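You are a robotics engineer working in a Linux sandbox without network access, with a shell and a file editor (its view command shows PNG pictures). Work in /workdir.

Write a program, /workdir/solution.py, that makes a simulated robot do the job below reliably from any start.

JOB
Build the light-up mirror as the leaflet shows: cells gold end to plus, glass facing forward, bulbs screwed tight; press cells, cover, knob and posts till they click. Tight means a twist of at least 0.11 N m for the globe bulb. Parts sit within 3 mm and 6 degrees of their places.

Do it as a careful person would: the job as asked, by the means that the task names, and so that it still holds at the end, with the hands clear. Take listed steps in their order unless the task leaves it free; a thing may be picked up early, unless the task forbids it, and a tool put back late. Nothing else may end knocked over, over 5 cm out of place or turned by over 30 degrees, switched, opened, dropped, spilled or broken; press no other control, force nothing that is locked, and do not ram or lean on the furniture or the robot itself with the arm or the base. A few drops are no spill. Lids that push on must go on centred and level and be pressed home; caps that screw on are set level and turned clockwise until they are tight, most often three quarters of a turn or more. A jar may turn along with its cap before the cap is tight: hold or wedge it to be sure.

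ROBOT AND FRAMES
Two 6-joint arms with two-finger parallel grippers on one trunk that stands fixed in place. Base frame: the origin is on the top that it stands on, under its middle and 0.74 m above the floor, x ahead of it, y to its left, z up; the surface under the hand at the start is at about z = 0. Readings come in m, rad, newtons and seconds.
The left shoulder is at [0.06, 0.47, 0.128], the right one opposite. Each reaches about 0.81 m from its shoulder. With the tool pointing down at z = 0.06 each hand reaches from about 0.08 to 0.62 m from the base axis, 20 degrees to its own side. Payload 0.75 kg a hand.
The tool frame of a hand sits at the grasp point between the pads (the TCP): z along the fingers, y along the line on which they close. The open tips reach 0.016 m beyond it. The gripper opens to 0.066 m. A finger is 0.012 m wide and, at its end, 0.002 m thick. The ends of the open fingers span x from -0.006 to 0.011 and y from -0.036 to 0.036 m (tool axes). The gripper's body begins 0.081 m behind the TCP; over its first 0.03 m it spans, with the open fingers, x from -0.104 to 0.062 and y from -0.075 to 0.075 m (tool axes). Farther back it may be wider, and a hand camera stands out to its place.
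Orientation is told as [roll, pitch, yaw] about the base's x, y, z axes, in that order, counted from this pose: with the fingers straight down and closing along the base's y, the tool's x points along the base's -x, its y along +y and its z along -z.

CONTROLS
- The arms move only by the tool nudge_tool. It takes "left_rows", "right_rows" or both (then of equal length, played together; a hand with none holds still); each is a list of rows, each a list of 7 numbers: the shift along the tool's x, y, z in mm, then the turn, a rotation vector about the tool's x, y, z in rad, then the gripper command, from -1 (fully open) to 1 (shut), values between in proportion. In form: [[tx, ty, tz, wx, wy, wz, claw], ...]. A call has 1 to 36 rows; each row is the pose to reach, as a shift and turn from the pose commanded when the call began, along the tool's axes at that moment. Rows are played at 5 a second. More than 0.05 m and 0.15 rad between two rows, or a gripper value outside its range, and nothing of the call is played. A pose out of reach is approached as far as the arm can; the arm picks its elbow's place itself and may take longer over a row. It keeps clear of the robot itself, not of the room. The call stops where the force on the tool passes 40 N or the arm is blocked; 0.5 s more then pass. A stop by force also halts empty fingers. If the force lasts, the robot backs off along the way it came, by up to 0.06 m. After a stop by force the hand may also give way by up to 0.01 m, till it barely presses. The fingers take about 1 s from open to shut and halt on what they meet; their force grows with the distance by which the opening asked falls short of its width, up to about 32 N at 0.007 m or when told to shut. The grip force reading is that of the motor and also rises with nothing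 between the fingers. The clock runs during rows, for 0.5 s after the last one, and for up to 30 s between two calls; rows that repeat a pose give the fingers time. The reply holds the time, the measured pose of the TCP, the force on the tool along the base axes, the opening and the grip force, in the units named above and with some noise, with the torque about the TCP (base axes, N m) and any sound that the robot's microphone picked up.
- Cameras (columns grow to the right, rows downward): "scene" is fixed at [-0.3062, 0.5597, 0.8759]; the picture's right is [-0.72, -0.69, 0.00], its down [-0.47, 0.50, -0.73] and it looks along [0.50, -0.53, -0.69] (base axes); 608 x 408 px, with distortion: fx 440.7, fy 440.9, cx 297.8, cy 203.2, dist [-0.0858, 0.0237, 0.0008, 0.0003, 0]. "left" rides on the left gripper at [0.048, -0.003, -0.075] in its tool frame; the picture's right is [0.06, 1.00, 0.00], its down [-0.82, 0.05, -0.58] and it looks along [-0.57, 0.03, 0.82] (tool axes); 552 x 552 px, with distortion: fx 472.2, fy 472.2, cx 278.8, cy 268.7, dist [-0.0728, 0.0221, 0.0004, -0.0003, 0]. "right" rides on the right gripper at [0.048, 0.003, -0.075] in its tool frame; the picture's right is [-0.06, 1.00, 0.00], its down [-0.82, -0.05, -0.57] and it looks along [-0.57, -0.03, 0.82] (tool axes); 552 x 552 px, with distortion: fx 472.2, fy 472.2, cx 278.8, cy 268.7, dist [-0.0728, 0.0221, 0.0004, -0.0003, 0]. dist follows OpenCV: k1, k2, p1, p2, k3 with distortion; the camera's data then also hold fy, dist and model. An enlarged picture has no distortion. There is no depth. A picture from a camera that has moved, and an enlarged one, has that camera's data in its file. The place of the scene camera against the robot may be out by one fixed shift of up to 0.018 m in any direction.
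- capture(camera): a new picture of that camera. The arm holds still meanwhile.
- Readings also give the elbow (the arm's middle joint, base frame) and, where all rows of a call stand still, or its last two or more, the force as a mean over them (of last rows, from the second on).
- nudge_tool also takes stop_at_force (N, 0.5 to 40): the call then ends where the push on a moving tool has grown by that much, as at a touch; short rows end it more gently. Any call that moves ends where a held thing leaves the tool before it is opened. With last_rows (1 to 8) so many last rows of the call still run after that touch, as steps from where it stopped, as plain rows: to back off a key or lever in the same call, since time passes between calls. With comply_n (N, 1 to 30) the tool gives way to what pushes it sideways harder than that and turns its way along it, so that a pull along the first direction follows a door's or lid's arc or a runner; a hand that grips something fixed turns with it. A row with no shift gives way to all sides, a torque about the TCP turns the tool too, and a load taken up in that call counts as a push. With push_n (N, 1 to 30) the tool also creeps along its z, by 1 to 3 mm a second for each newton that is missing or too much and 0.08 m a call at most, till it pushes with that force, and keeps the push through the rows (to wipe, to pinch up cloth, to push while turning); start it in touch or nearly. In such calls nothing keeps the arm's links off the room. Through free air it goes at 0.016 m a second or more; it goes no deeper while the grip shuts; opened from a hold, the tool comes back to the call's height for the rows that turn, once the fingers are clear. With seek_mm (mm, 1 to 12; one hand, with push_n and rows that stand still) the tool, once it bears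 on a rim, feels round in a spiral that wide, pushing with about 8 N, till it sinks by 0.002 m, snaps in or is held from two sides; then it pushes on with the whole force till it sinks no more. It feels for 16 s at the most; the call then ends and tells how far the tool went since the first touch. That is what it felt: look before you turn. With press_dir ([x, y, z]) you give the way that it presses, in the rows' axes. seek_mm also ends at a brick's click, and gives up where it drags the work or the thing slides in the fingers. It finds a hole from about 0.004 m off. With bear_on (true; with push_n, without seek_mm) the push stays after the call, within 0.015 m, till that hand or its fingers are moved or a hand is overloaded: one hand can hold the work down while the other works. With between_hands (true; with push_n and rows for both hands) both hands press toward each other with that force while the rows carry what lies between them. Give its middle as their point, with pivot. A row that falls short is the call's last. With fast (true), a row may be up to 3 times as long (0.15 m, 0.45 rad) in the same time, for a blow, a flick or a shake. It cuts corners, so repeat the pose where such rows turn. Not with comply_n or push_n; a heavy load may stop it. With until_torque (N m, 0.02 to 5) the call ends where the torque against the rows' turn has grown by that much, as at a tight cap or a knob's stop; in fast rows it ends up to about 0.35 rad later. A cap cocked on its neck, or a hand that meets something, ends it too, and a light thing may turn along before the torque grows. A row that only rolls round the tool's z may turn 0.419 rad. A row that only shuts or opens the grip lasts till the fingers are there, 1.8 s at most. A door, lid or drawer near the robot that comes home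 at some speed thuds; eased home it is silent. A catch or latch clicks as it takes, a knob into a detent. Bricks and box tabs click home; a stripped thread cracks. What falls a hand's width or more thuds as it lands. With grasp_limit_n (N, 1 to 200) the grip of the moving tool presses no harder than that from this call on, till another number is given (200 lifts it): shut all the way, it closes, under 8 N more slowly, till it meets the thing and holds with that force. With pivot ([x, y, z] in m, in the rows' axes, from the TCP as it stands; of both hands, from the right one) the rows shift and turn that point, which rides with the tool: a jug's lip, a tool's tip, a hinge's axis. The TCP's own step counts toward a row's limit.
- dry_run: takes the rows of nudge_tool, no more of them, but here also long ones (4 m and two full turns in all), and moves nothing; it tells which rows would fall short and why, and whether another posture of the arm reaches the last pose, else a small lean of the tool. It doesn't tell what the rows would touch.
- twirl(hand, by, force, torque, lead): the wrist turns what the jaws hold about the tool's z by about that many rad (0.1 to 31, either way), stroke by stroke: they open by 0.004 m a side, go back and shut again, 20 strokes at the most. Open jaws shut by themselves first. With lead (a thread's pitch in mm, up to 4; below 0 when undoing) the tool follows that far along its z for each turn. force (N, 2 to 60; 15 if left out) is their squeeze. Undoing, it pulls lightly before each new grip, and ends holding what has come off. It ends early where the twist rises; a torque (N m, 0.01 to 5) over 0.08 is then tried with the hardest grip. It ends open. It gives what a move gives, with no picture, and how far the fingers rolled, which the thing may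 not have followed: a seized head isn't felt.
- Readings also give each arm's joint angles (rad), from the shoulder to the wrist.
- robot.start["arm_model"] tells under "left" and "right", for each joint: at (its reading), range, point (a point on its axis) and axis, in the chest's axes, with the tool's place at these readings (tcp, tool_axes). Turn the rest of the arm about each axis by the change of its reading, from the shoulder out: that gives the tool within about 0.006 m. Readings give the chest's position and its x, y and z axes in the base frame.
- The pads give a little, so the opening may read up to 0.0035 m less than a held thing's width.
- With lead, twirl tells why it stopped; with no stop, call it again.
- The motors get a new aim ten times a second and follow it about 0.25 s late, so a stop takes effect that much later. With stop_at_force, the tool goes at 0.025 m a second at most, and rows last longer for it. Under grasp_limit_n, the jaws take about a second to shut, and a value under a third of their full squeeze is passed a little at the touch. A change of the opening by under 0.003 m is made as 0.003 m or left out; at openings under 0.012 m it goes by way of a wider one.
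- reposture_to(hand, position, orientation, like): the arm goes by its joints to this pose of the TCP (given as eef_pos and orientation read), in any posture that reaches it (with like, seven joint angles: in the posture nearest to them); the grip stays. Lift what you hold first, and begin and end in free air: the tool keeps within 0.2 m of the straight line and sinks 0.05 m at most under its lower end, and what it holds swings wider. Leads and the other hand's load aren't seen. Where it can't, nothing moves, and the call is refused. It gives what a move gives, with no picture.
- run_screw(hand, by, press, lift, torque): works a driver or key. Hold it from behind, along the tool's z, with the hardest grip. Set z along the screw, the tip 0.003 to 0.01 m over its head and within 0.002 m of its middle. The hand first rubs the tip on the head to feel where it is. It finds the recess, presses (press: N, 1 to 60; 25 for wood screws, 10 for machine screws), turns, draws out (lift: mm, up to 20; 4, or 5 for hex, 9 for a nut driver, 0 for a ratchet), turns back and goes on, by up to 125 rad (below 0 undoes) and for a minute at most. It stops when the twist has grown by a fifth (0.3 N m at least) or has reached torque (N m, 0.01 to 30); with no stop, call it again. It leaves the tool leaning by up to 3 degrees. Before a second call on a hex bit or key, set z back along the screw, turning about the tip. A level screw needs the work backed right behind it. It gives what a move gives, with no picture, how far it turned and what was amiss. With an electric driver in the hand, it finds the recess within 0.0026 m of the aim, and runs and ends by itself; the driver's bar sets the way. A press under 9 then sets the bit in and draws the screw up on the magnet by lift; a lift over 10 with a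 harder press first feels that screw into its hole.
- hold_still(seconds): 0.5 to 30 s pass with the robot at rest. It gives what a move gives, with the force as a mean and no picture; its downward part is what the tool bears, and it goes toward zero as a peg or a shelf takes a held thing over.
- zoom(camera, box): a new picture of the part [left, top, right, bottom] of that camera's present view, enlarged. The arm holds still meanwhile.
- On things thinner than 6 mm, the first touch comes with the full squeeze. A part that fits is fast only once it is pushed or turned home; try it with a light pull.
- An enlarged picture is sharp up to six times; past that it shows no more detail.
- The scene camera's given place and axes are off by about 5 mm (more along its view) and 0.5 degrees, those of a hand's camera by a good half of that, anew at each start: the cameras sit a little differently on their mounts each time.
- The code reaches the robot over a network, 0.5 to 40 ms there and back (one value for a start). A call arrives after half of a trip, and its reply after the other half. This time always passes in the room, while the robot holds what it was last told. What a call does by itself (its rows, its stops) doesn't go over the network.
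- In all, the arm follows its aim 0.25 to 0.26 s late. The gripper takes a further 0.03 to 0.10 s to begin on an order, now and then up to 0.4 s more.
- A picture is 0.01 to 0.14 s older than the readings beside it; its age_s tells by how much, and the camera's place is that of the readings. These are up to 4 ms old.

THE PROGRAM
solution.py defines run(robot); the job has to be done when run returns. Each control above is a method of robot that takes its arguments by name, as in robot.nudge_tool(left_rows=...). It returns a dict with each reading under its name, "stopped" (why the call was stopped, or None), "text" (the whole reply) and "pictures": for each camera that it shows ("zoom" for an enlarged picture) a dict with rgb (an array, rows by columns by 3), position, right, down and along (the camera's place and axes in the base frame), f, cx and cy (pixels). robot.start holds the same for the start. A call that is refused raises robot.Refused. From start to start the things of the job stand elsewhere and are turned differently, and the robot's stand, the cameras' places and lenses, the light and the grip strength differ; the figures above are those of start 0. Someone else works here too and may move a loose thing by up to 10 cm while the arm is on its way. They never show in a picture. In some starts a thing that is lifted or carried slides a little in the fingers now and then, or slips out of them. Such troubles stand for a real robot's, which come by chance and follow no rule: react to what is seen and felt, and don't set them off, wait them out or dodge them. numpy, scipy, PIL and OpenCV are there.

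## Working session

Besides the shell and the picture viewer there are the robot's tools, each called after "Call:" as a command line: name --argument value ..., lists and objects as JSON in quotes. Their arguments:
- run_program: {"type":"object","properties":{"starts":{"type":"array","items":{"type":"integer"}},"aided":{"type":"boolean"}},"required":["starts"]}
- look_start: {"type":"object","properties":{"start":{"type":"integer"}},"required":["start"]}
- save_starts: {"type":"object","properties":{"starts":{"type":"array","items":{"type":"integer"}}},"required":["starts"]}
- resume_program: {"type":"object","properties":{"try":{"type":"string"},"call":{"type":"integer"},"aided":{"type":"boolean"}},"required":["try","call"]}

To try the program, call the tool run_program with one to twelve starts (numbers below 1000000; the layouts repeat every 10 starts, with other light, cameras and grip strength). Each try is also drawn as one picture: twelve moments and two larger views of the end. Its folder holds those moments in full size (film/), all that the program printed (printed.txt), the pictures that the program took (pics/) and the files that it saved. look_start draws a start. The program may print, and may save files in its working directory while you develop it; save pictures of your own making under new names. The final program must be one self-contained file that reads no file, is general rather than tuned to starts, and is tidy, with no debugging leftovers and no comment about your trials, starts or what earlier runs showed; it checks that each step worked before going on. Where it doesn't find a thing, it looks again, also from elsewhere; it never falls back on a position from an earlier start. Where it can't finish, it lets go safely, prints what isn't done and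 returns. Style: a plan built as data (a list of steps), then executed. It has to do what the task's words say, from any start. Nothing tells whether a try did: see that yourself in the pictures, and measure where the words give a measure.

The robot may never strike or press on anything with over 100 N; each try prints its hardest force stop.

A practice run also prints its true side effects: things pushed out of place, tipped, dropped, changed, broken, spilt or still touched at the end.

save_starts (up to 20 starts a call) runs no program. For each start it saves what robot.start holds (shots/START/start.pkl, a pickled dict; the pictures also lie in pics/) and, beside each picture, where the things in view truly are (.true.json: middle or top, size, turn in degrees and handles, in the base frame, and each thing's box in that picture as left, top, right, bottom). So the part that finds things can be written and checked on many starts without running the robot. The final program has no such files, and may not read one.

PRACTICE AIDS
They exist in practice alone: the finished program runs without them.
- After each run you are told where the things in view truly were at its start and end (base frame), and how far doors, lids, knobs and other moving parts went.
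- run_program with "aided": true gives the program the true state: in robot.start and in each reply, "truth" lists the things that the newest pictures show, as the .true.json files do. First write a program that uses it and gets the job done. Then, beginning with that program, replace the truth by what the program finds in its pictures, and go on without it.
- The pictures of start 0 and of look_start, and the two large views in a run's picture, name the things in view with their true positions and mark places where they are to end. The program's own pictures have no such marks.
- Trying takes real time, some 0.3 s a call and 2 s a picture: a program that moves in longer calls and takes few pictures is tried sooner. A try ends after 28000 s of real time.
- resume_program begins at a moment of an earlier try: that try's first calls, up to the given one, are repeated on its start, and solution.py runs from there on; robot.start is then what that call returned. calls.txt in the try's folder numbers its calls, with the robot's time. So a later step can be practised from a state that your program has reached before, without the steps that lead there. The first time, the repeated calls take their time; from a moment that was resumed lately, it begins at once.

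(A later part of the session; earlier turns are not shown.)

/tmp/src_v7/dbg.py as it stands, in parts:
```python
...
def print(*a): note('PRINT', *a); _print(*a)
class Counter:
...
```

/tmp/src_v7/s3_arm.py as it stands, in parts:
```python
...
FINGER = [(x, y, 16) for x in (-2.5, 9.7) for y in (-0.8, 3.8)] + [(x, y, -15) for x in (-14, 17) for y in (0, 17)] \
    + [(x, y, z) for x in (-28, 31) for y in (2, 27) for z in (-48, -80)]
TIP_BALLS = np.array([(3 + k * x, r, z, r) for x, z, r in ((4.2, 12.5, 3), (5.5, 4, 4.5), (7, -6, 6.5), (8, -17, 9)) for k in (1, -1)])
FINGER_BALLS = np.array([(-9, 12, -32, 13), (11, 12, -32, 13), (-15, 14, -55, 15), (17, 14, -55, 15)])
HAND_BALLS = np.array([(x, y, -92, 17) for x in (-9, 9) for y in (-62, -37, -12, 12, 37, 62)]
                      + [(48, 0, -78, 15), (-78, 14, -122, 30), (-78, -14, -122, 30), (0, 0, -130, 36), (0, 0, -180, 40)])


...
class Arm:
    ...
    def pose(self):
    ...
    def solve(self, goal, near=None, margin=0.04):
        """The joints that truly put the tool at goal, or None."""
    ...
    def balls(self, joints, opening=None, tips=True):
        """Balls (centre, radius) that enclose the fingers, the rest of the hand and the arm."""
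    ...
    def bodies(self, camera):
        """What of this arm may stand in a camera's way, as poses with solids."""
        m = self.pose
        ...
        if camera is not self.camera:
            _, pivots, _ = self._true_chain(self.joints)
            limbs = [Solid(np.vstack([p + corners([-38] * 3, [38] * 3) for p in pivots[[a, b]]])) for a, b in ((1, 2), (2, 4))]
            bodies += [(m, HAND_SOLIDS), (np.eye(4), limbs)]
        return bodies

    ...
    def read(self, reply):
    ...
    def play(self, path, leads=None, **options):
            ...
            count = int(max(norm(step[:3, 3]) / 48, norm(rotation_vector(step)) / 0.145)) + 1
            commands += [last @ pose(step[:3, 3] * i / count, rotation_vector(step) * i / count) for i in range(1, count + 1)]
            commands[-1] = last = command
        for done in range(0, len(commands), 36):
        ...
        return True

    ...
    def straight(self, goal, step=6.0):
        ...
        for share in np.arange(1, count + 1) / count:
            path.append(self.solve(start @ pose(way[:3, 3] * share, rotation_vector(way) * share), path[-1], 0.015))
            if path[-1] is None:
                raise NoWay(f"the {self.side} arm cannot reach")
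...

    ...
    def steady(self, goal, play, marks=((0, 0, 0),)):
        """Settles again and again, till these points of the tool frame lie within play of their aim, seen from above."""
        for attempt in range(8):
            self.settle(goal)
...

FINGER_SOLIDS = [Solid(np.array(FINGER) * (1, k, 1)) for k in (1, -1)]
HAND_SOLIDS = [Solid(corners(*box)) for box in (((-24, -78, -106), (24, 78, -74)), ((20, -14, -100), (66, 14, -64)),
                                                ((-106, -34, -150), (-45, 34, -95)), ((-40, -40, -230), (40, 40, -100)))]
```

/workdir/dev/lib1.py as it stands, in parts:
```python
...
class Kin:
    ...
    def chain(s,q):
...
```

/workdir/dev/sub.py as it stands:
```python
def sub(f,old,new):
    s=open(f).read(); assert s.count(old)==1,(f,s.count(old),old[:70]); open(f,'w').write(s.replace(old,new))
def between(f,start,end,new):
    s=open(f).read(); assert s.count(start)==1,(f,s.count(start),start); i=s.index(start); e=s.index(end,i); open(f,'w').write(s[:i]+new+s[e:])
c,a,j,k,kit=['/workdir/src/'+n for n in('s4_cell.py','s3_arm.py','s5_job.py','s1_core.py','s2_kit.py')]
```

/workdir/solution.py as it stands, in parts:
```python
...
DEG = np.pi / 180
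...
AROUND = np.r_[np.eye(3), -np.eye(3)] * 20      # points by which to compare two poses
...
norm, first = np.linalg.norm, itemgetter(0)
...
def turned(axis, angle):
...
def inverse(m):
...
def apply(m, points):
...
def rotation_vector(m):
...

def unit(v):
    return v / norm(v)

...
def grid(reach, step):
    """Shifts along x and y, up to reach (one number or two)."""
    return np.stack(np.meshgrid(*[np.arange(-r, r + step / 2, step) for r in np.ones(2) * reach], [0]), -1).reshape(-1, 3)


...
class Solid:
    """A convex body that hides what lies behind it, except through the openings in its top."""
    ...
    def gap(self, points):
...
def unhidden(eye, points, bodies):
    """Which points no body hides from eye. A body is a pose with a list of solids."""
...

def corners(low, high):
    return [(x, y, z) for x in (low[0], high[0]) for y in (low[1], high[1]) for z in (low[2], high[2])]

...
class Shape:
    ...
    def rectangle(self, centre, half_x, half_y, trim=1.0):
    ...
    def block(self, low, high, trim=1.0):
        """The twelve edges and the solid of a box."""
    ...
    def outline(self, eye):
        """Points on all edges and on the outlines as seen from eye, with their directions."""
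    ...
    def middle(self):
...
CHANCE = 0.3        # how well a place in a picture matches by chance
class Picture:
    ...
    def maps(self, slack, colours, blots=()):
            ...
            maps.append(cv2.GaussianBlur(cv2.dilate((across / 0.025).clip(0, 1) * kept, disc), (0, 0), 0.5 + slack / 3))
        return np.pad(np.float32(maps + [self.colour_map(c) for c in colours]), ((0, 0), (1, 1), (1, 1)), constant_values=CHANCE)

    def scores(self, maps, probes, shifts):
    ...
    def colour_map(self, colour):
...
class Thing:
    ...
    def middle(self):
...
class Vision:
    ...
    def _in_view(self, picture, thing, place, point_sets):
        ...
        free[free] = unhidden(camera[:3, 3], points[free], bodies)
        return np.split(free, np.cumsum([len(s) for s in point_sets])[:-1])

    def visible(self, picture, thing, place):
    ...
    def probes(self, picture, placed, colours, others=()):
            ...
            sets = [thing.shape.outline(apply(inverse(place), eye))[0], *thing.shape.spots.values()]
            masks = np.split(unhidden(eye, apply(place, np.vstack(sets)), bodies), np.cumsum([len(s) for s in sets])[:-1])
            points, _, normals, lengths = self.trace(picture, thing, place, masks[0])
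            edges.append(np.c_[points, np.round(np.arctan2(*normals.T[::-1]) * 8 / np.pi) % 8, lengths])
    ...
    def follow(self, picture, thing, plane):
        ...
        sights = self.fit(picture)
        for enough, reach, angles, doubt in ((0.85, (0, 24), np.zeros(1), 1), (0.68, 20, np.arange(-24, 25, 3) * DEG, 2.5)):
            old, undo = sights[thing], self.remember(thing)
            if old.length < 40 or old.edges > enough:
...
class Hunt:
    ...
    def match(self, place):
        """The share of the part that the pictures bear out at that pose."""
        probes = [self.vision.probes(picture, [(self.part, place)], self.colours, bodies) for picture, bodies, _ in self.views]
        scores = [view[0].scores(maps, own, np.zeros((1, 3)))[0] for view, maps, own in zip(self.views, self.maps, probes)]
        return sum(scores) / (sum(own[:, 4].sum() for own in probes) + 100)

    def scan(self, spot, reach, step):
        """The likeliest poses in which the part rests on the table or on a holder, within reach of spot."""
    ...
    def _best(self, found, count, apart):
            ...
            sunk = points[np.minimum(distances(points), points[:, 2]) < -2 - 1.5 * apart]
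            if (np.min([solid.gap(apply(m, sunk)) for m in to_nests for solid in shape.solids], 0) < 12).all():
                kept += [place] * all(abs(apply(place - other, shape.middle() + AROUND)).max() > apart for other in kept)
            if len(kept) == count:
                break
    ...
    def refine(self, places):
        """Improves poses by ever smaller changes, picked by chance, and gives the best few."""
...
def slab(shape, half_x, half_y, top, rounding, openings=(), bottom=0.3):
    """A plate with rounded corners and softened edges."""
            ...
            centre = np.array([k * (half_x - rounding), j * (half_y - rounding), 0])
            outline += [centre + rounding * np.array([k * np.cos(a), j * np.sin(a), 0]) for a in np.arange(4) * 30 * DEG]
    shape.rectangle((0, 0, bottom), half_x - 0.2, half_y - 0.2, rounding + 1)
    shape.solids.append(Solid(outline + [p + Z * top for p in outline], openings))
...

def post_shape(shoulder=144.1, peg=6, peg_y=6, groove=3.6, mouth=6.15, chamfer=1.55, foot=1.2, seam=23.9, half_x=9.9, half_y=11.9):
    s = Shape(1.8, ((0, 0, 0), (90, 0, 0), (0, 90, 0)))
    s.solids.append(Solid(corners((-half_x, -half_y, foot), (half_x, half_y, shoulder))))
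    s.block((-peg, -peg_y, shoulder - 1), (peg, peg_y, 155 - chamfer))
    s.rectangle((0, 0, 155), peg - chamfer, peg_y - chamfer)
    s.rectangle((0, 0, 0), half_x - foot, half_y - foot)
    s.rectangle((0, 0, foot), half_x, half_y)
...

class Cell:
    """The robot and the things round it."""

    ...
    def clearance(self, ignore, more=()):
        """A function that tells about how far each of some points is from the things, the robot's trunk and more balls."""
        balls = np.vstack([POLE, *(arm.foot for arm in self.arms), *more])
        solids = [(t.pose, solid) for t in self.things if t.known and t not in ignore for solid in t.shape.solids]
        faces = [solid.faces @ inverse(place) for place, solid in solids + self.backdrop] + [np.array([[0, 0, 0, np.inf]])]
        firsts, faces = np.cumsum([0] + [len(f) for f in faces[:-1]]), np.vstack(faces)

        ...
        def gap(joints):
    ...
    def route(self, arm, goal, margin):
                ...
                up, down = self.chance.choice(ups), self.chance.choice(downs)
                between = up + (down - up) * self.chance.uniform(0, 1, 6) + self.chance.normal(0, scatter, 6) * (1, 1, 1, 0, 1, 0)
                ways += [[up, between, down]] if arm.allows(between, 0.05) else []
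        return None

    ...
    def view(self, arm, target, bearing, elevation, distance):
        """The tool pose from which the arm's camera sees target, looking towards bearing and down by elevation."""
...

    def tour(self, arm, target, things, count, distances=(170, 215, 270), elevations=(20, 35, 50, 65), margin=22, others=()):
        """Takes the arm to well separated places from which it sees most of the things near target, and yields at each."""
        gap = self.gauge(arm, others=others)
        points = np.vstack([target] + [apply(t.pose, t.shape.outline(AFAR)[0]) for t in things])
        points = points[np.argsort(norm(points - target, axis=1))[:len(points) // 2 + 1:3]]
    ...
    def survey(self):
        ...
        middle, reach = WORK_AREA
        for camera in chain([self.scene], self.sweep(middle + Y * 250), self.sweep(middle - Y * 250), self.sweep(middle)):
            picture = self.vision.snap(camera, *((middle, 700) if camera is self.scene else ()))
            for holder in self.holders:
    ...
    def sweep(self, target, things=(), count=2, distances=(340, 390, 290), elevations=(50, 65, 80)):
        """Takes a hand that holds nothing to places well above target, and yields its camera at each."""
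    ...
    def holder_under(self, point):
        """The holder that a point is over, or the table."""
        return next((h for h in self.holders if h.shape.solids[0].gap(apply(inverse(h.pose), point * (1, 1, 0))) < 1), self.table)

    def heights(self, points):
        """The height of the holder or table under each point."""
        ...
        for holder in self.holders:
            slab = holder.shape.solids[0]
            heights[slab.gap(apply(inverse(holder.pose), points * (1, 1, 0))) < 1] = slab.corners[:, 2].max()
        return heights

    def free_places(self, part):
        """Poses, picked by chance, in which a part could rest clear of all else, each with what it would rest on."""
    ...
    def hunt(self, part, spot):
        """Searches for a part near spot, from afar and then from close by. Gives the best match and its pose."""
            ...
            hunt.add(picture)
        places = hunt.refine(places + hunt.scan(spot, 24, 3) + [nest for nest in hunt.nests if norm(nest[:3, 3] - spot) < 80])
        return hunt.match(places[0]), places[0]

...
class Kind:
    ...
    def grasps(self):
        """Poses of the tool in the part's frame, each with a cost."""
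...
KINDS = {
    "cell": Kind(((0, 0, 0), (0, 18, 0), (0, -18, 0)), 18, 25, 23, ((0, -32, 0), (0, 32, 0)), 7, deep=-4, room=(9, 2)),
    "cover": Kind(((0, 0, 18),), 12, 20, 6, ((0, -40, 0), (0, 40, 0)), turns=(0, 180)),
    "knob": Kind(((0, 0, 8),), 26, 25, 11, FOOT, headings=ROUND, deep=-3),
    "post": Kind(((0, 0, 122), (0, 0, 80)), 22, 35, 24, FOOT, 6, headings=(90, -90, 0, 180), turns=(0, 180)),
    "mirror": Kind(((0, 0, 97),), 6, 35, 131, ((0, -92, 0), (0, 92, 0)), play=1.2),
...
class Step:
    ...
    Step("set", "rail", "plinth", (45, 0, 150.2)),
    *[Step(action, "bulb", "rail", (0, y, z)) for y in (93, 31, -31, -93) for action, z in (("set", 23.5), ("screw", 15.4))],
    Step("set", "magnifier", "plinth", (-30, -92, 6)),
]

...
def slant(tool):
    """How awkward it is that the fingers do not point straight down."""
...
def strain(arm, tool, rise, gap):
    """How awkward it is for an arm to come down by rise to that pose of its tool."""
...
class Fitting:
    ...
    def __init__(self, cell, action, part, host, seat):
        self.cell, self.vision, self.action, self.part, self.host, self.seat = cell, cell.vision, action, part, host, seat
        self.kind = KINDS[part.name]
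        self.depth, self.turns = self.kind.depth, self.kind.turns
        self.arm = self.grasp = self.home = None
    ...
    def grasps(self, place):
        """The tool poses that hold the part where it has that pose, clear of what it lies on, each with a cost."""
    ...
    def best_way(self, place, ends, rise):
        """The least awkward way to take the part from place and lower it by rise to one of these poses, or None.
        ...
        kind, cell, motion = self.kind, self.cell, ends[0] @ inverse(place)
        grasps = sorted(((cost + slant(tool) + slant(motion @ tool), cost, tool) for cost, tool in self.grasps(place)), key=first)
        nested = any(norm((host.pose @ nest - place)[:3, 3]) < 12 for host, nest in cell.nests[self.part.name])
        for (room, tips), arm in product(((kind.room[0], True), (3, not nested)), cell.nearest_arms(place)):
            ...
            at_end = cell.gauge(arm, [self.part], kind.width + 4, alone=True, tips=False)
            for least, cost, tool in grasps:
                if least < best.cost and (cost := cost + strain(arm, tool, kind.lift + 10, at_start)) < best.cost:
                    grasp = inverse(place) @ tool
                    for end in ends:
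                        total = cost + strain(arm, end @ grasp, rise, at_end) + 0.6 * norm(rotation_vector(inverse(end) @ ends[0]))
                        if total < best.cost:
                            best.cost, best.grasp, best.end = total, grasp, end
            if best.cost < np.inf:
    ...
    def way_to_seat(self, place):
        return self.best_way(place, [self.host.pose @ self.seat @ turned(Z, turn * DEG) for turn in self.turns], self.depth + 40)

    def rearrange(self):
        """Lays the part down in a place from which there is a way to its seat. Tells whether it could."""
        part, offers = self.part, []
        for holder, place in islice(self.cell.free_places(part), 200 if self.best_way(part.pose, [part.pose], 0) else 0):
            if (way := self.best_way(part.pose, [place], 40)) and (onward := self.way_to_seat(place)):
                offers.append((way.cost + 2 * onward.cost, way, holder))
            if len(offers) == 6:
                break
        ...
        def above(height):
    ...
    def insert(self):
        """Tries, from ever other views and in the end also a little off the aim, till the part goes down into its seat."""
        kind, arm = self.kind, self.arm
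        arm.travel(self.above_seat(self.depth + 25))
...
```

```bash
cd /workdir && export OMP_NUM_THREADS=1 OPENBLAS_NUM_THREADS=1 && cat > /tmp/e2.py <<'EOF'
import sys; sys.path.insert(0,'dev')
from sub import *
sub(k, '''    return np.stack(np.meshgrid(*[np.arange(-r, r + step / 2, step) for r in np.ones(2) * reach], [0]), -1).reshape(-1, 3)
''', '''    xs, ys = (np.arange(-r, r + step / 2, step) for r in np.ones(2) * reach)
    return np.stack(np.meshgrid(xs, ys, [0]), -1).reshape(-1, 3)
''')
sub(k, '''        return np.pad(np.float32(maps + [self.colour_map(c) for c in colours]), ((0, 0), (1, 1), (1, 1)), constant_values=CHANCE)
''', '''        maps += [self.colour_map(colour) for colour in colours]
        return np.pad(np.float32(maps), ((0, 0), (1, 1), (1, 1)), constant_values=CHANCE)
''')
sub(k, '''            masks = np.split(unhidden(eye, apply(place, np.vstack(sets)), bodies), np.cumsum([len(s) for s in sets])[:-1])
''', '''            masks = split_like(sets, unhidden(eye, apply(place, np.vstack(sets)), bodies))
''')
sub(k, '''        return np.split(free, np.cumsum([len(s) for s in point_sets])[:-1])
''', '''        return split_like(point_sets, free)
''')
sub(k, '''def corners(low, high):
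''', '''def split_like(sets, mask):
    """Cuts a mask of the stacked sets into one for each."""
    return np.split(mask, np.cumsum([len(points) for points in sets])[:-1])


def corners(low, high):
''')
sub(k, '''        for enough, reach, angles, doubt in ((0.85, (0, 24), np.zeros(1), 1), (0.68, 20, np.arange(-24, 25, 3) * DEG, 2.5)):
''', '''        searches = (0.85, (0, 24), np.zeros(1), 1), (0.68, 20, np.arange(-24, 25, 3) * DEG, 2.5)
        for enough, reach, angles, doubt in searches:
''')
sub(k, '''        probes = [self.vision.probes(picture, [(self.part, place)], self.colours, bodies) for picture, bodies, _ in self.views]
        scores = [view[0].scores(maps, own, np.zeros((1, 3)))[0] for view, maps, own in zip(self.views, self.maps, probes)]
        return sum(scores) / (sum(own[:, 4].sum() for own in probes) + 100)
''', '''        borne, whole = 0, 100
        for (picture, bodies, _), maps in zip(self.views, self.maps):
            probes = self.vision.probes(picture, [(self.part, place)], self.colours, bodies)
            borne += picture.scores(maps, probes, np.zeros((1, 3)))[0]
            whole += probes[:, 4].sum()
        return borne / whole
''')
sub(k, '''            if (np.min([solid.gap(apply(m, sunk)) for m in to_nests for solid in shape.solids], 0) < 12).all():
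                kept += [place] * all(abs(apply(place - other, shape.middle() + AROUND)).max() > apart for other in kept)
''', '''            fits = (np.min([solid.gap(apply(m, sunk)) for m in to_nests for solid in shape.solids], 0) < 12).all()
            if fits and all(abs(apply(place - other, shape.middle() + AROUND)).max() > apart for other in kept):
                kept.append(place)
''')
sub(kit, '''            outline += [centre + rounding * np.array([k * np.cos(a), j * np.sin(a), 0]) for a in np.arange(4) * 30 * DEG]
''', '''            for angle in np.arange(4) * 30 * DEG:
                outline.append(centre + rounding * np.array([k * np.cos(angle), j * np.sin(angle), 0]))
''')
sub(kit, '''def post_shape(shoulder=144.1, peg=6, peg_y=6, groove=3.6, mouth=6.15, chamfer=1.55, foot=1.2, seam=23.9, half_x=9.9, half_y=11.9):
''', '''def post_shape(half_x=9.9, half_y=11.9, foot=1.2, seam=23.9, shoulder=144.1, groove=3.6, mouth=6.15, peg=6, chamfer=1.55):
''')
sub(kit, '''    s.block((-peg, -peg_y, shoulder - 1), (peg, peg_y, 155 - chamfer))
    s.rectangle((0, 0, 155), peg - chamfer, peg_y - chamfer)
''', '''    s.block((-peg, -peg, shoulder - 1), (peg, peg, 155 - chamfer))
    s.rectangle((0, 0, 155), peg - chamfer, peg - chamfer)
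''')
sub(kit, '''def post_shape(half_x=9.9, half_y=11.9, foot=1.2, seam=23.9, shoulder=144.1, groove=3.6, mouth=6.15, peg=6, chamfer=1.55):
''', '''def post_shape(half_x=9.9, half_y=11.9, foot=1.2, seam=23.9, shoulder=144.1, groove=3.6, mouth=6.15, peg=6,
               chamfer=1.55):
''')
sub(a, '''TIP_BALLS = np.array([(3 + k * x, r, z, r) for x, z, r in ((4.2, 12.5, 3), (5.5, 4, 4.5), (7, -6, 6.5), (8, -17, 9)) for k in (1, -1)])
''', '''TIP_BALLS = np.array([(3 + k * x, r, z, r) for x, z, r in ((4.2, 12.5, 3), (5.5, 4, 4.5), (7, -6, 6.5), (8, -17, 9))
                      for k in (1, -1)])
''')
sub(a, '''                      + [(48, 0, -78, 15), (-78, 14, -122, 30), (-78, -14, -122, 30), (0, 0, -130, 36), (0, 0, -180, 40)])
''', '''                      + [(48, 0, -78, 15), (-78, 14, -122, 30), (-78, -14, -122, 30)]
                      + [(0, 0, -130, 36), (0, 0, -180, 40)])
''')
sub(a, '''            limbs = [Solid(np.vstack([p + corners([-38] * 3, [38] * 3) for p in pivots[[a, b]]])) for a, b in ((1, 2), (2, 4))]
''', '''            cube = corners([-38] * 3, [38] * 3)
            limbs = [Solid(np.vstack([pivots[a] + cube, pivots[b] + cube])) for a, b in ((1, 2), (2, 4))]
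''')
sub(a, '''            commands += [last @ pose(step[:3, 3] * i / count, rotation_vector(step) * i / count) for i in range(1, count + 1)]
''', '''            commands += [last @ partly(step, i / count) for i in range(1, count + 1)]
''')
sub(a, '''            path.append(self.solve(start @ pose(way[:3, 3] * share, rotation_vector(way) * share), path[-1], 0.015))
''', '''            path.append(self.solve(start @ partly(way, share), path[-1], 0.015))
''')
sub(k, '''def unit(v):
''', '''def partly(motion, share):
    return pose(motion[:3, 3] * share, rotation_vector(motion) * share)


def unit(v):
''')
sub(a, '''        """Settles again and again, till these points of the tool frame lie within play of their aim, seen from above."""
''', '''        """Settles again and again, till these points of the tool lie within play of their aim, seen from above."""
''')
sub(a, '''HAND_SOLIDS = [Solid(corners(*box)) for box in (((-24, -78, -106), (24, 78, -74)), ((20, -14, -100), (66, 14, -64)),
                                                ((-106, -34, -150), (-45, 34, -95)), ((-40, -40, -230), (40, 40, -100)))]
''', '''XXX''')
sub(a, '''

FINGER_SOLIDS = [Solid(np.array(FINGER) * (1, k, 1)) for k in (1, -1)]
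XXX''', '')
sub(a, '''TIP_BALLS = np''', '''FINGER_SOLIDS = [Solid(np.array(FINGER) * (1, k, 1)) for k in (1, -1)]
HAND_SOLIDS = [Solid(corners((-24, -78, -106), (24, 78, -74))), Solid(corners((20, -14, -100), (66, 14, -64))),
               Solid(corners((-106, -34, -150), (-45, 34, -95))), Solid(corners((-40, -40, -230), (40, 40, -100)))]
TIP_BALLS = np''')
sub(c, '''        """A function that tells about how far each of some points is from the things, the robot's trunk and more balls."""
''', '''        """A function that tells about how far each of some points is from the things, the trunk and more balls."""
''')
sub(c, '''        faces = [solid.faces @ inverse(place) for place, solid in solids + self.backdrop] + [np.array([[0, 0, 0, np.inf]])]
''', '''        faces = [solid.faces @ inverse(place) for place, solid in solids + self.backdrop] + [[(0, 0, 0, np.inf)]]
''')
sub(c, '''                between = up + (down - up) * self.chance.uniform(0, 1, 6) + self.chance.normal(0, scatter, 6) * (1, 1, 1, 0, 1, 0)
''', '''                between = up + (down - up) * self.chance.uniform(0, 1, 6)
                between += self.chance.normal(0, scatter, 6) * (1, 1, 1, 0, 1, 0)
''')
sub(c, '''    def tour(self, arm, target, things, count, distances=(170, 215, 270), elevations=(20, 35, 50, 65), margin=22, others=()):
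        """Takes the arm to well separated places from which it sees most of the things near target, and yields at each."""
''', '''    def tour(self, arm, target, things, count, distances=(170, 215, 270), elevations=(20, 35, 50, 65), margin=22,
             others=()):
        """Takes the arm to well separated places from which it sees most of the things near target; yields at each."""
''')
sub(c, '''        for camera in chain([self.scene], self.sweep(middle + Y * 250), self.sweep(middle - Y * 250), self.sweep(middle)):
''', '''        for camera in chain([self.scene], *(self.sweep(middle + Y * y) for y in (250, -250, 0))):
''')
sub(c, '''        return next((h for h in self.holders if h.shape.solids[0].gap(apply(inverse(h.pose), point * (1, 1, 0))) < 1), self.table)
''', '''        return next((holder for holder in self.holders if over(holder, point)), self.table)
''')
sub(c, '''            slab = holder.shape.solids[0]
            heights[slab.gap(apply(inverse(holder.pose), points * (1, 1, 0))) < 1] = slab.corners[:, 2].max()
''', '''            heights[over(holder, points)] = holder.shape.solids[0].corners[:, 2].max()
''')
sub(c, '''class Cell:
''', '''def over(holder, points):
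    """Whether each point lies over a holder."""
    return holder.shape.solids[0].gap(apply(inverse(holder.pose), points * (1, 1, 0))) < 1


class Cell:
''')
sub(c, '''        places = hunt.refine(places + hunt.scan(spot, 24, 3) + [nest for nest in hunt.nests if norm(nest[:3, 3] - spot) < 80])
''', '''        nests = [nest for nest in hunt.nests if norm(nest[:3, 3] - spot) < 80]
        places = hunt.refine(places + hunt.scan(spot, 24, 3) + nests)
''')
sub(j, '''    *[Step(action, "bulb", "rail", (0, y, z)) for y in (93, 31, -31, -93) for action, z in (("set", 23.5), ("screw", 15.4))],
''', '''    *[Step(action, "bulb", "rail", (0, y, z))
      for y in (93, 31, -31, -93) for action, z in (("set", 23.5), ("screw", 15.4))],
''')
sub(j, '''        self.cell, self.vision, self.action, self.part, self.host, self.seat = cell, cell.vision, action, part, host, seat
        self.kind = KINDS[part.name]
''', '''        self.cell, self.vision, self.kind = cell, cell.vision, KINDS[part.name]
        self.action, self.part, self.host, self.seat = action, part, host, seat
''')
sub(j, '''        grasps = sorted(((cost + slant(tool) + slant(motion @ tool), cost, tool) for cost, tool in self.grasps(place)), key=first)
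''', '''        grasps = [(cost + slant(tool) + slant(motion @ tool), cost, tool) for cost, tool in self.grasps(place)]
        turning = [0.6 * norm(rotation_vector(inverse(end) @ ends[0])) for end in ends]
''')
sub(j, '''            for least, cost, tool in grasps:
''', '''            for least, cost, tool in sorted(grasps, key=first):
''')
sub(j, '''                    for end in ends:
                        total = cost + strain(arm, end @ grasp, rise, at_end) + 0.6 * norm(rotation_vector(inverse(end) @ ends[0]))
                        if total < best.cost:
''', '''                    for end, extra in zip(ends, turning):
                        if (total := cost + strain(arm, end @ grasp, rise, at_end) + extra) < best.cost:
''')
sub(j, '''        return self.best_way(place, [self.host.pose @ self.seat @ turned(Z, turn * DEG) for turn in self.turns], self.depth + 40)
''', '''        ends = [self.host.pose @ self.seat @ turned(Z, turn * DEG) for turn in self.turns]
        return self.best_way(place, ends, self.depth + 40)
''')
sub(j, '''        part, offers = self.part, []
        for holder, place in islice(self.cell.free_places(part), 200 if self.best_way(part.pose, [part.pose], 0) else 0):
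''', '''        part, offers = self.part, []
        if not self.best_way(part.pose, [part.pose], 0):
            return False
        for holder, place in islice(self.cell.free_places(part), 200):
''')
sub(j, '''        """Tries, from ever other views and in the end also a little off the aim, till the part goes down into its seat."""
''', '''        """Tries, from ever other views and in the end a little off the aim, till the part goes down into its seat."""
''')
EOF
python /tmp/e2.py && sh build.sh && awk 'length > 120 {print FNR": "length": "$0}' solution.py; tail -c 200 src/s3_arm.py; python -c "import ast;ast.parse(open('solution.py').read())"; wc solution.py
```

```text
 how far the hand goes between two sets of joints."""
        reach = norm((self._chain((a + b) / 2)[0][:3, 3] - self.pivots[0])[:2])
        return norm((b - a) * (reach, reach, 350, 280, 280, 280))
  2171  12875 106787 solution.py
```

```bash
cd /workdir && export OMP_NUM_THREADS=1 OPENBLAS_NUM_THREADS=1 && cat > /tmp/unused.py <<'EOF'
import ast,re,collections
src=open('/workdir/solution.py').read();t=ast.parse(src)
uses=collections.Counter()
for n in ast.walk(t):
    if isinstance(n,ast.Name) and isinstance(n.ctx,ast.Load): uses[n.id]+=1
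    if isinstance(n,ast.Attribute) and isinstance(n.ctx,ast.Load): uses[n.attr]+=1
for n in ast.walk(t):
    if isinstance(n,(ast.Import,ast.ImportFrom)):
        for al in n.names:
            if not uses[al.asname or al.name]: print('import',al.name)
    if isinstance(n,(ast.FunctionDef,ast.ClassDef)) and not uses[n.name] and not n.name.startswith('__'): print('def',n.name)
    if isinstance(n,ast.Attribute) and isinstance(n.ctx,ast.Store) and not uses[n.attr]: print('attr',n.attr)
    if isinstance(n,ast.FunctionDef):
        loads={m.id for m in ast.walk(n) if isinstance(m,ast.Name) and isinstance(m.ctx,ast.Load)}
        for m in ast.walk(n):
            if isinstance(m,ast.Name) and isinstance(m.ctx,ast.Store) and m.id not in loads and m.id!='_': print('local',n.name,m.id)
        for m in n.args.args:
            if m.arg not in loads and m.arg!='self': print('arg',n.name,m.arg)
for n in t.body:
    if isinstance(n,ast.Assign):
        for m in ast.walk(n):
            if isinstance(m,ast.Name) and isinstance(m.ctx,ast.Store) and not uses[m.id]: print('global',m.id)
import builtins
defined={m.id for m in ast.walk(t) if isinstance(m,ast.Name) and isinstance(m.ctx,ast.Store)}|{m.arg for m in ast.walk(t) if isinstance(m,ast.arg)}|{m.name for m in ast.walk(t) if isinstance(m,(ast.FunctionDef,ast.ClassDef,ast.ExceptHandler))}|{(al.asname or al.name) for m in ast.walk(t) if isinstance(m,(ast.Import,ast.ImportFrom)) for al in m.names}|set(dir(builtins))
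print('undefined',{m.id for m in ast.walk(t) if isinstance(m,ast.Name)}-defined)
EOF
python /tmp/unused.py; sh build.sh src/dbg.py; time python dev/t_fake.py 1 10 11 12 13 15 16 17 19 24 28 2>&1 | cut -c1-330
```

```text
def run
undefined set()
the mirror is built
real 16 pics 0
10 912.4 ['right 0/0', 'right 0/0', 'right 0/0', 'right 0/0', 'left 18/18', 'left 0/0', 'left 10/10', 'left 0/0', 'right 26/26', 'right 10/10', 'right 0/0', 'right 0/0', 'left 15/15']
the mirror is built
real 19 pics 0
11 926.3 ['right 0/0', 'right 0/0', 'right 0/0', 'right 0/0', 'left 18/18', 'left 0/0', 'left 10/10', 'left 0/0', 'right 26/26', 'right 10/10', 'right 0/0', 'right 0/0', 'left 15/15', 'way 15']
the mirror is built
real 17 pics 0
12 890.0 ['right 0/0', 'right 0/0', 'right 0/0', 'right 0/0', 'left 18/18', 'left 0/0', 'left 10/10', 'left 0/0', 'right 26/26', 'right 10/10', 'right 0/0', 'right 0/0', 'left 15/15']
the mirror is built
real 19 pics 0
13 892.7 ['right 0/0', 'right 0/0', 'right 0/0', 'right 0/0', 'left 18/18', 'left 0/0', 'left 10/10', 'left 0/0', 'right 26/26', 'right 10/10', 'right 0/0', 'right 0/0', 'left 15/15']
the mirror is built
real 20 pics 0
15 925.7 ['right 0/0', 'right 0/0', 'right 0/0', 'right 0/0', 'left 18/18', 'left 0/0', 'left 10/10', 'left 0/0', 'right 26/26', 'right 10/10', 'right 0/0', 'right 0/0', 'left 15/15', 'way 15']
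the mirror is built
real 18 pics 0
16 922.9 ['right 0/0', 'right 0/0', 'right 0/0', 'right 0/0', 'left 18/18', 'left 0/0', 'left 10/10', 'left 0/0', 'right 26/26', 'right 10/10', 'right 0/0', 'right 0/0', 'left 15/15']
the mirror is built
real 20 pics 0
17 885.8 ['right 0/0', 'right 0/0', 'right 0/0', 'right 0/0', 'left 18/18', 'left 0/0', 'left 10/10', 'left 0/0', 'way 9', 'right 26/26', 'right 10/10', 'right 0/0', 'right 0/0', 'left 15/15']
the mirror is built
real 20 pics 0
19 910.3 ['right 0/0', 'right 0/0', 'right 0/0', 'right 0/0', 'left 18/18', 'left 0/0', 'left 10/10', 'left 0/0', 'right 26/26', 'right 10/10', 'right 0/0', 'right 0/0', 'left 15/15', 'way 15']
the mirror is built
real 18 pics 0
24 906.3 ['right 0/0', 'right 0/0', 'right 0/0', 'right 0/0', 'left 18/18', 'left 0/0', 'left 10/10', 'left 0/0', 'right 26/26', 'right 10/10', 'right 0/0', 'right 0/0', 'left 15/15']
the mirror is built
real 20 pics 0
28 914.1 ['right 0/0', 'right 0/0', 'right 0/0', 'right 0/0', 'left 18/18', 'left 0/0', 'left 10/10', 'left 0/0', 'right 26/26', 'right 10/10', 'right 0/0', 'right 0/0', 'left 15/15']
real	3m13.394s
user	3m11.496s
sys	0m1.116s
```

```bash
cd /workdir && cat src/dbg.py | cut -c1-220
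```

```text
import pickle, time, os, traceback
np.set_printoptions(precision=2, suppress=True, linewidth=170)
DBG = dict(n=0, tag='', log=[], keep=False, dir='.')
def overlay(vision, picture, sights=None):
    im = picture.rgb[..., ::-1].copy()
    for t in ([t for t in vision.things if t.known] + [t for t in (sights or {}) if t not in vision.things]):
        m = vision.visible(picture, t, t.pose)[0]
        if m.sum() < 2: continue
        px = vision.trace(picture, t, t.pose, m)[1].round().astype(int)
        im[px[:, 1], px[:, 0]] = (0, 255, 0) if sights is None or sights[t].good else (0, 0, 255)
    return im if picture.camera.name == 'scene' else im[::-1, ::-1].copy()
def said(sights): return ' '.join(f'{t.name[:6]}:{s.length:.0f}/{s.edges:.2f}/{s.colour:.2f}' + ('' if s.good else '!') for t, s in sights.items() if s.length > 0)
def record(vision, picture, sights, what=''):
    DBG['n'] += 1; n = DBG['n']
    ok, jpg = cv2.imencode('.jpg', overlay(vision, picture, sights), [1, 90])
    cam = picture.camera
    DBG['log'].append(dict(n=n, tag=DBG['tag'], what=what, cam=cam.name, over=jpg, raw=cv2.imencode('.png', picture.rgb)[1] if DBG['keep'] else cv2.imencode('.jpg', picture.rgb, [1, 93])[1],
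        f=picture.focal, c=picture.centre, pose=cam.pose, text=said(sights or {}),
        things=[(t.name, t.pose, sights[t].good if sights else None, getattr(t.parent, 'name', getattr(t.parent, 'side', None))) for t in vision.things if t.known],
        arms=[(a.pose, a.width, a.joints) for a in vision.arms], truth=DBG.get('last', {}).get('truth'), call=vision.cell.robot.n))
    note(f'  #{n} {cam.name[0]} {what}', said(sights or {}))
_fit, _acq = Vision.fit, Vision.acquire
def fit_(self, picture, things=None, start=None, widest=14):
    s = _fit(self, picture, things, start, widest)
    if not DBG.get('in'): record(self, picture, s)
    return s
def acq_(self, picture, things, *a, **k):
    DBG['in'] = True; t = time.time()
    r = _acq(self, picture, things, *a, **k); DBG['in'] = False
    if r or not k.get('bar', a[5] if len(a) > 5 else 0): record(self, picture, defaultdict(Sight, {t: self.judge(picture, t) for t in things if t.known}), f'acquire {things[0].name} {r:.2f} {time.time()-t:.0f}s')
    return r
Vision.fit, Vision.acquire = fit_, acq_
_cal = Cell.calibrate
def cal_(self, arm):
    DBG['in'] = True; _cal(self, arm); DBG['in'] = False
Cell.calibrate = cal_
def calsum():
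    c = sorted(DBG.pop('cal'), key=lambda r: -r[0]); best = c[0]
    other = next((r for r in c if norm(r[1] - best[1]) > 1.5), c[-1])
    return f"{best[0]:.2f} {best[1].round(1)} x{sum(norm(r[1] - best[1]) < 0.7 for r in c)} next {other[0]:.2f} {other[1].round(1)}"
def show(m): return np.r_[m[:3, 3], rotation_vector(m) / DEG].round(1)
TXT = []
def dump():
    pickle.dump(DBG.get('calls'), open(DBG['dir'] + '/calls.pkl', 'wb'))
    pickle.dump(DBG['log'], open(DBG['dir'] + '/log.pkl', 'wb')); open(DBG['dir'] + '/dbg.txt', 'w').write('\n'.join(TXT) + '\n')
_call = Cell.call
def call_(self, control, **k):
    r = _call(self, control, **k)
    if control != 'zoom': DBG['reply'] = r
    for a in self.arms:
        if a.side + '_rows' in k and a.command is not None:
            row = k[a.side + '_rows'][-1]; _, piv, ax = a._chain(a.joints); m = a._chain(a.joints)[0]
            J = np.c_[np.cross(ax, m[:3, 3] - piv) / 1000, ax]
            DBG.setdefault('calls', []).append(dict(n=self.robot.n, tag=DBG['tag'], side=a.side, cmd=a._invert(a.command @ pose(row[:3], row[3:6]), a.joints), q=a.joints, aim=a.aim, rows=len(k[a.side + '_rows']),
                tau=J @ np.r_[r[a.side + '_ft_force'], r[a.side + '_wrist_torque']], F=r[a.side + '_ft_force'], J=J))
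    odd = {a: b for a, b in r.items() if not any(w in a for w in ('eef', 'orient', 'force', 'torque', 'width', 'joint', 'elbow', 'chest', 'clock', 'text', 'pictures', 'truth', 'arm_model', 'allow', 'so far', 'stopped in'
    if control == 'zoom': odd = {a: b for a, b in odd.items() if a == 'heard'}
    if odd: note('   !', self.robot.n, control, {a: b for a, b in odd.items() if not a.startswith('stop') or a == 'stopped'})
    return r
Cell.call = call_
_print = print
def note(*a):
    if len(a) == 1 and a[0] is None: return
    s = ' '.join(str(np.round(x, 2)) if isinstance(x, float) else str(x) for x in a); TXT.append(s.replace('array', ''))
    if DBG.get('echo'): _print(TXT[-1])
def print(*a): note('PRINT', *a); _print(*a)
class Counter:
    def __init__(self, robot, start, n): self.robot, self.start, self.n, self.Refused = robot, start, n, robot.Refused
    def __getattr__(self, name):
        def f(**k):
            self.n += 1
            DBG['last'] = getattr(self.robot, name)(**k)
            return DBG['last']
        return f
ARMKEYS = 'joints aim lag trend command drag opening adrift width'.split()
def save_state(cell, k):
    nodes = cell.things + cell.arms + [cell.table]
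    st = {a: b for a, b in cell.robot.start.items() if a != 'pictures'}
    st['pictures'] = {n: {**p, 'rgb': p['rgb'].shape} if not isinstance(p['rgb'], tuple) else p for n, p in cell.robot.start['pictures'].items()}
    DBG.setdefault('states', {})[k] = dict(call=cell.robot.n, start=st, mean=cell.belief.mean.copy(), cov=cell.belief.cov.astype(np.float64).copy(),
        things=[(t.link.anchor.copy(), t.known, nodes.index(t.parent) if t.parent else None) for t in cell.things],
        arms=[{a: np.copy(getattr(arm, a)) if isinstance(getattr(arm, a), np.ndarray) else getattr(arm, a) for a in ARMKEYS} for arm in cell.arms],
        backdrop=[(p, s.corners) for p, s in cell.backdrop])
    pickle.dump(DBG['states'], open(DBG['dir'] + '/states.pkl', 'wb'))
def restore(cell, S):
    nodes = cell.things + cell.arms + [cell.table]
    cell.belief.mean, cell.belief.cov = S['mean'], S['cov']
    for t, (a, k, p) in zip(cell.things, S['things']): t.link.anchor, t.known, t.parent = a, k, (None if p is None else nodes[p])
    for arm, d in zip(cell.arms, S['arms']): arm.__dict__.update(d)
    cell.backdrop = [(p, Solid(c)) for p, c in S['backdrop']]
STATE = None
def only(robot): return range(17)
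_attempt, _bearings, _assign, _run = Fitting.attempt, get_bearings, assign, run
def attempt_(self):
    cell, k = self.cell, DBG['fittings'].index(self)
    if not self.tries: save_state(cell, k)
    DBG['tag'] = f"{k}{self.part.name}"; note('==', k, self.part.name, self.action, 'call', cell.robot.n, DBG.get('reply', {}).get('clock'))
    _attempt(self)
    if self.done: save_state(cell, k + 1)
    dump()
Fitting.attempt = attempt_
def assign(cell):
    DBG['fittings'] = fs = _assign(cell)
    for k, f in enumerate(fs): f.finished = bool(STATE and k < STATE['k'])
    return [f for k, f in enumerate(fs) if k in only(cell.robot) and not f.finished]
def get_bearings(cell):
    DBG['cell'] = cell
    if STATE: restore(cell, STATE)
    else: _bearings(cell); note([show(h.pose) for h in cell.holders])
def run(robot):
    t = time.time(); start, n = robot.start, 0
    if STATE:
        start, n = dict(STATE['start']), STATE['call']
        start['pictures'] = {a: {**p, 'rgb': np.zeros(p['rgb'], np.uint8)} for a, p in start['pictures'].items()}
    try: _run(Counter(robot, start, n))
    except Exception as e: TXT.append(traceback.format_exc()); _print('EXC', DBG['tag'], repr(e))
    _print('real', int(time.time() - t), 'pics', DBG['n']); dump()
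def tell(job, w):
    arm = job.arm; r = DBG['reply']
    return f"{w} j6 {arm.joints[5]:.2f} T {r[arm.side + '_wrist_torque'][2]} w {arm.width:.1f} {arm.pose[:3, 3] - (job.part.pose @ job.grasp)[:3, 3]}"
def keep_hunt(hunt, place):
    H = DBG.setdefault('hunts', [])
    H.append(dict(tag=DBG['tag'], name=hunt.part.name, pose=place, truth=DBG.get('last', {}).get('truth'), holders=[h.pose for h in hunt.cell.holders], nests=[h.pose @ p for h, p in hunt.cell.nests[hunt.part.name]], view
    pickle.dump(H, open(DBG['dir'] + '/hunts.pkl', 'wb')); return len(H) - 1
_add = Hunt.add
def add_(self, picture):
    _add(self, picture); p, bodies, blots = self.views[-1]
    DBG.setdefault('views', []).append(dict(jpg=cv2.imencode('.jpg', p.rgb, [1, 96])[1], f=p.focal, cx=p.centre[0], cy=p.centre[1], pose=p.camera.pose, truth=DBG.get('last', {}).get('truth'), blots=blots.astype(np.float3
        bodies=[(m, [(s.corners.astype(np.float32), s.openings) for s in solids]) for m, solids in bodies]))
Hunt.add = add_
```

```bash
cd /workdir && rm -rf /tmp/src_v8 && cp -r src /tmp/src_v8 && sh build.sh src/dbg.py && df -h /workdir | tail -1 && du -sh runs
```

```text
/dev/vda        252G  8.6G   73G  11% /
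6.5G	runs
```

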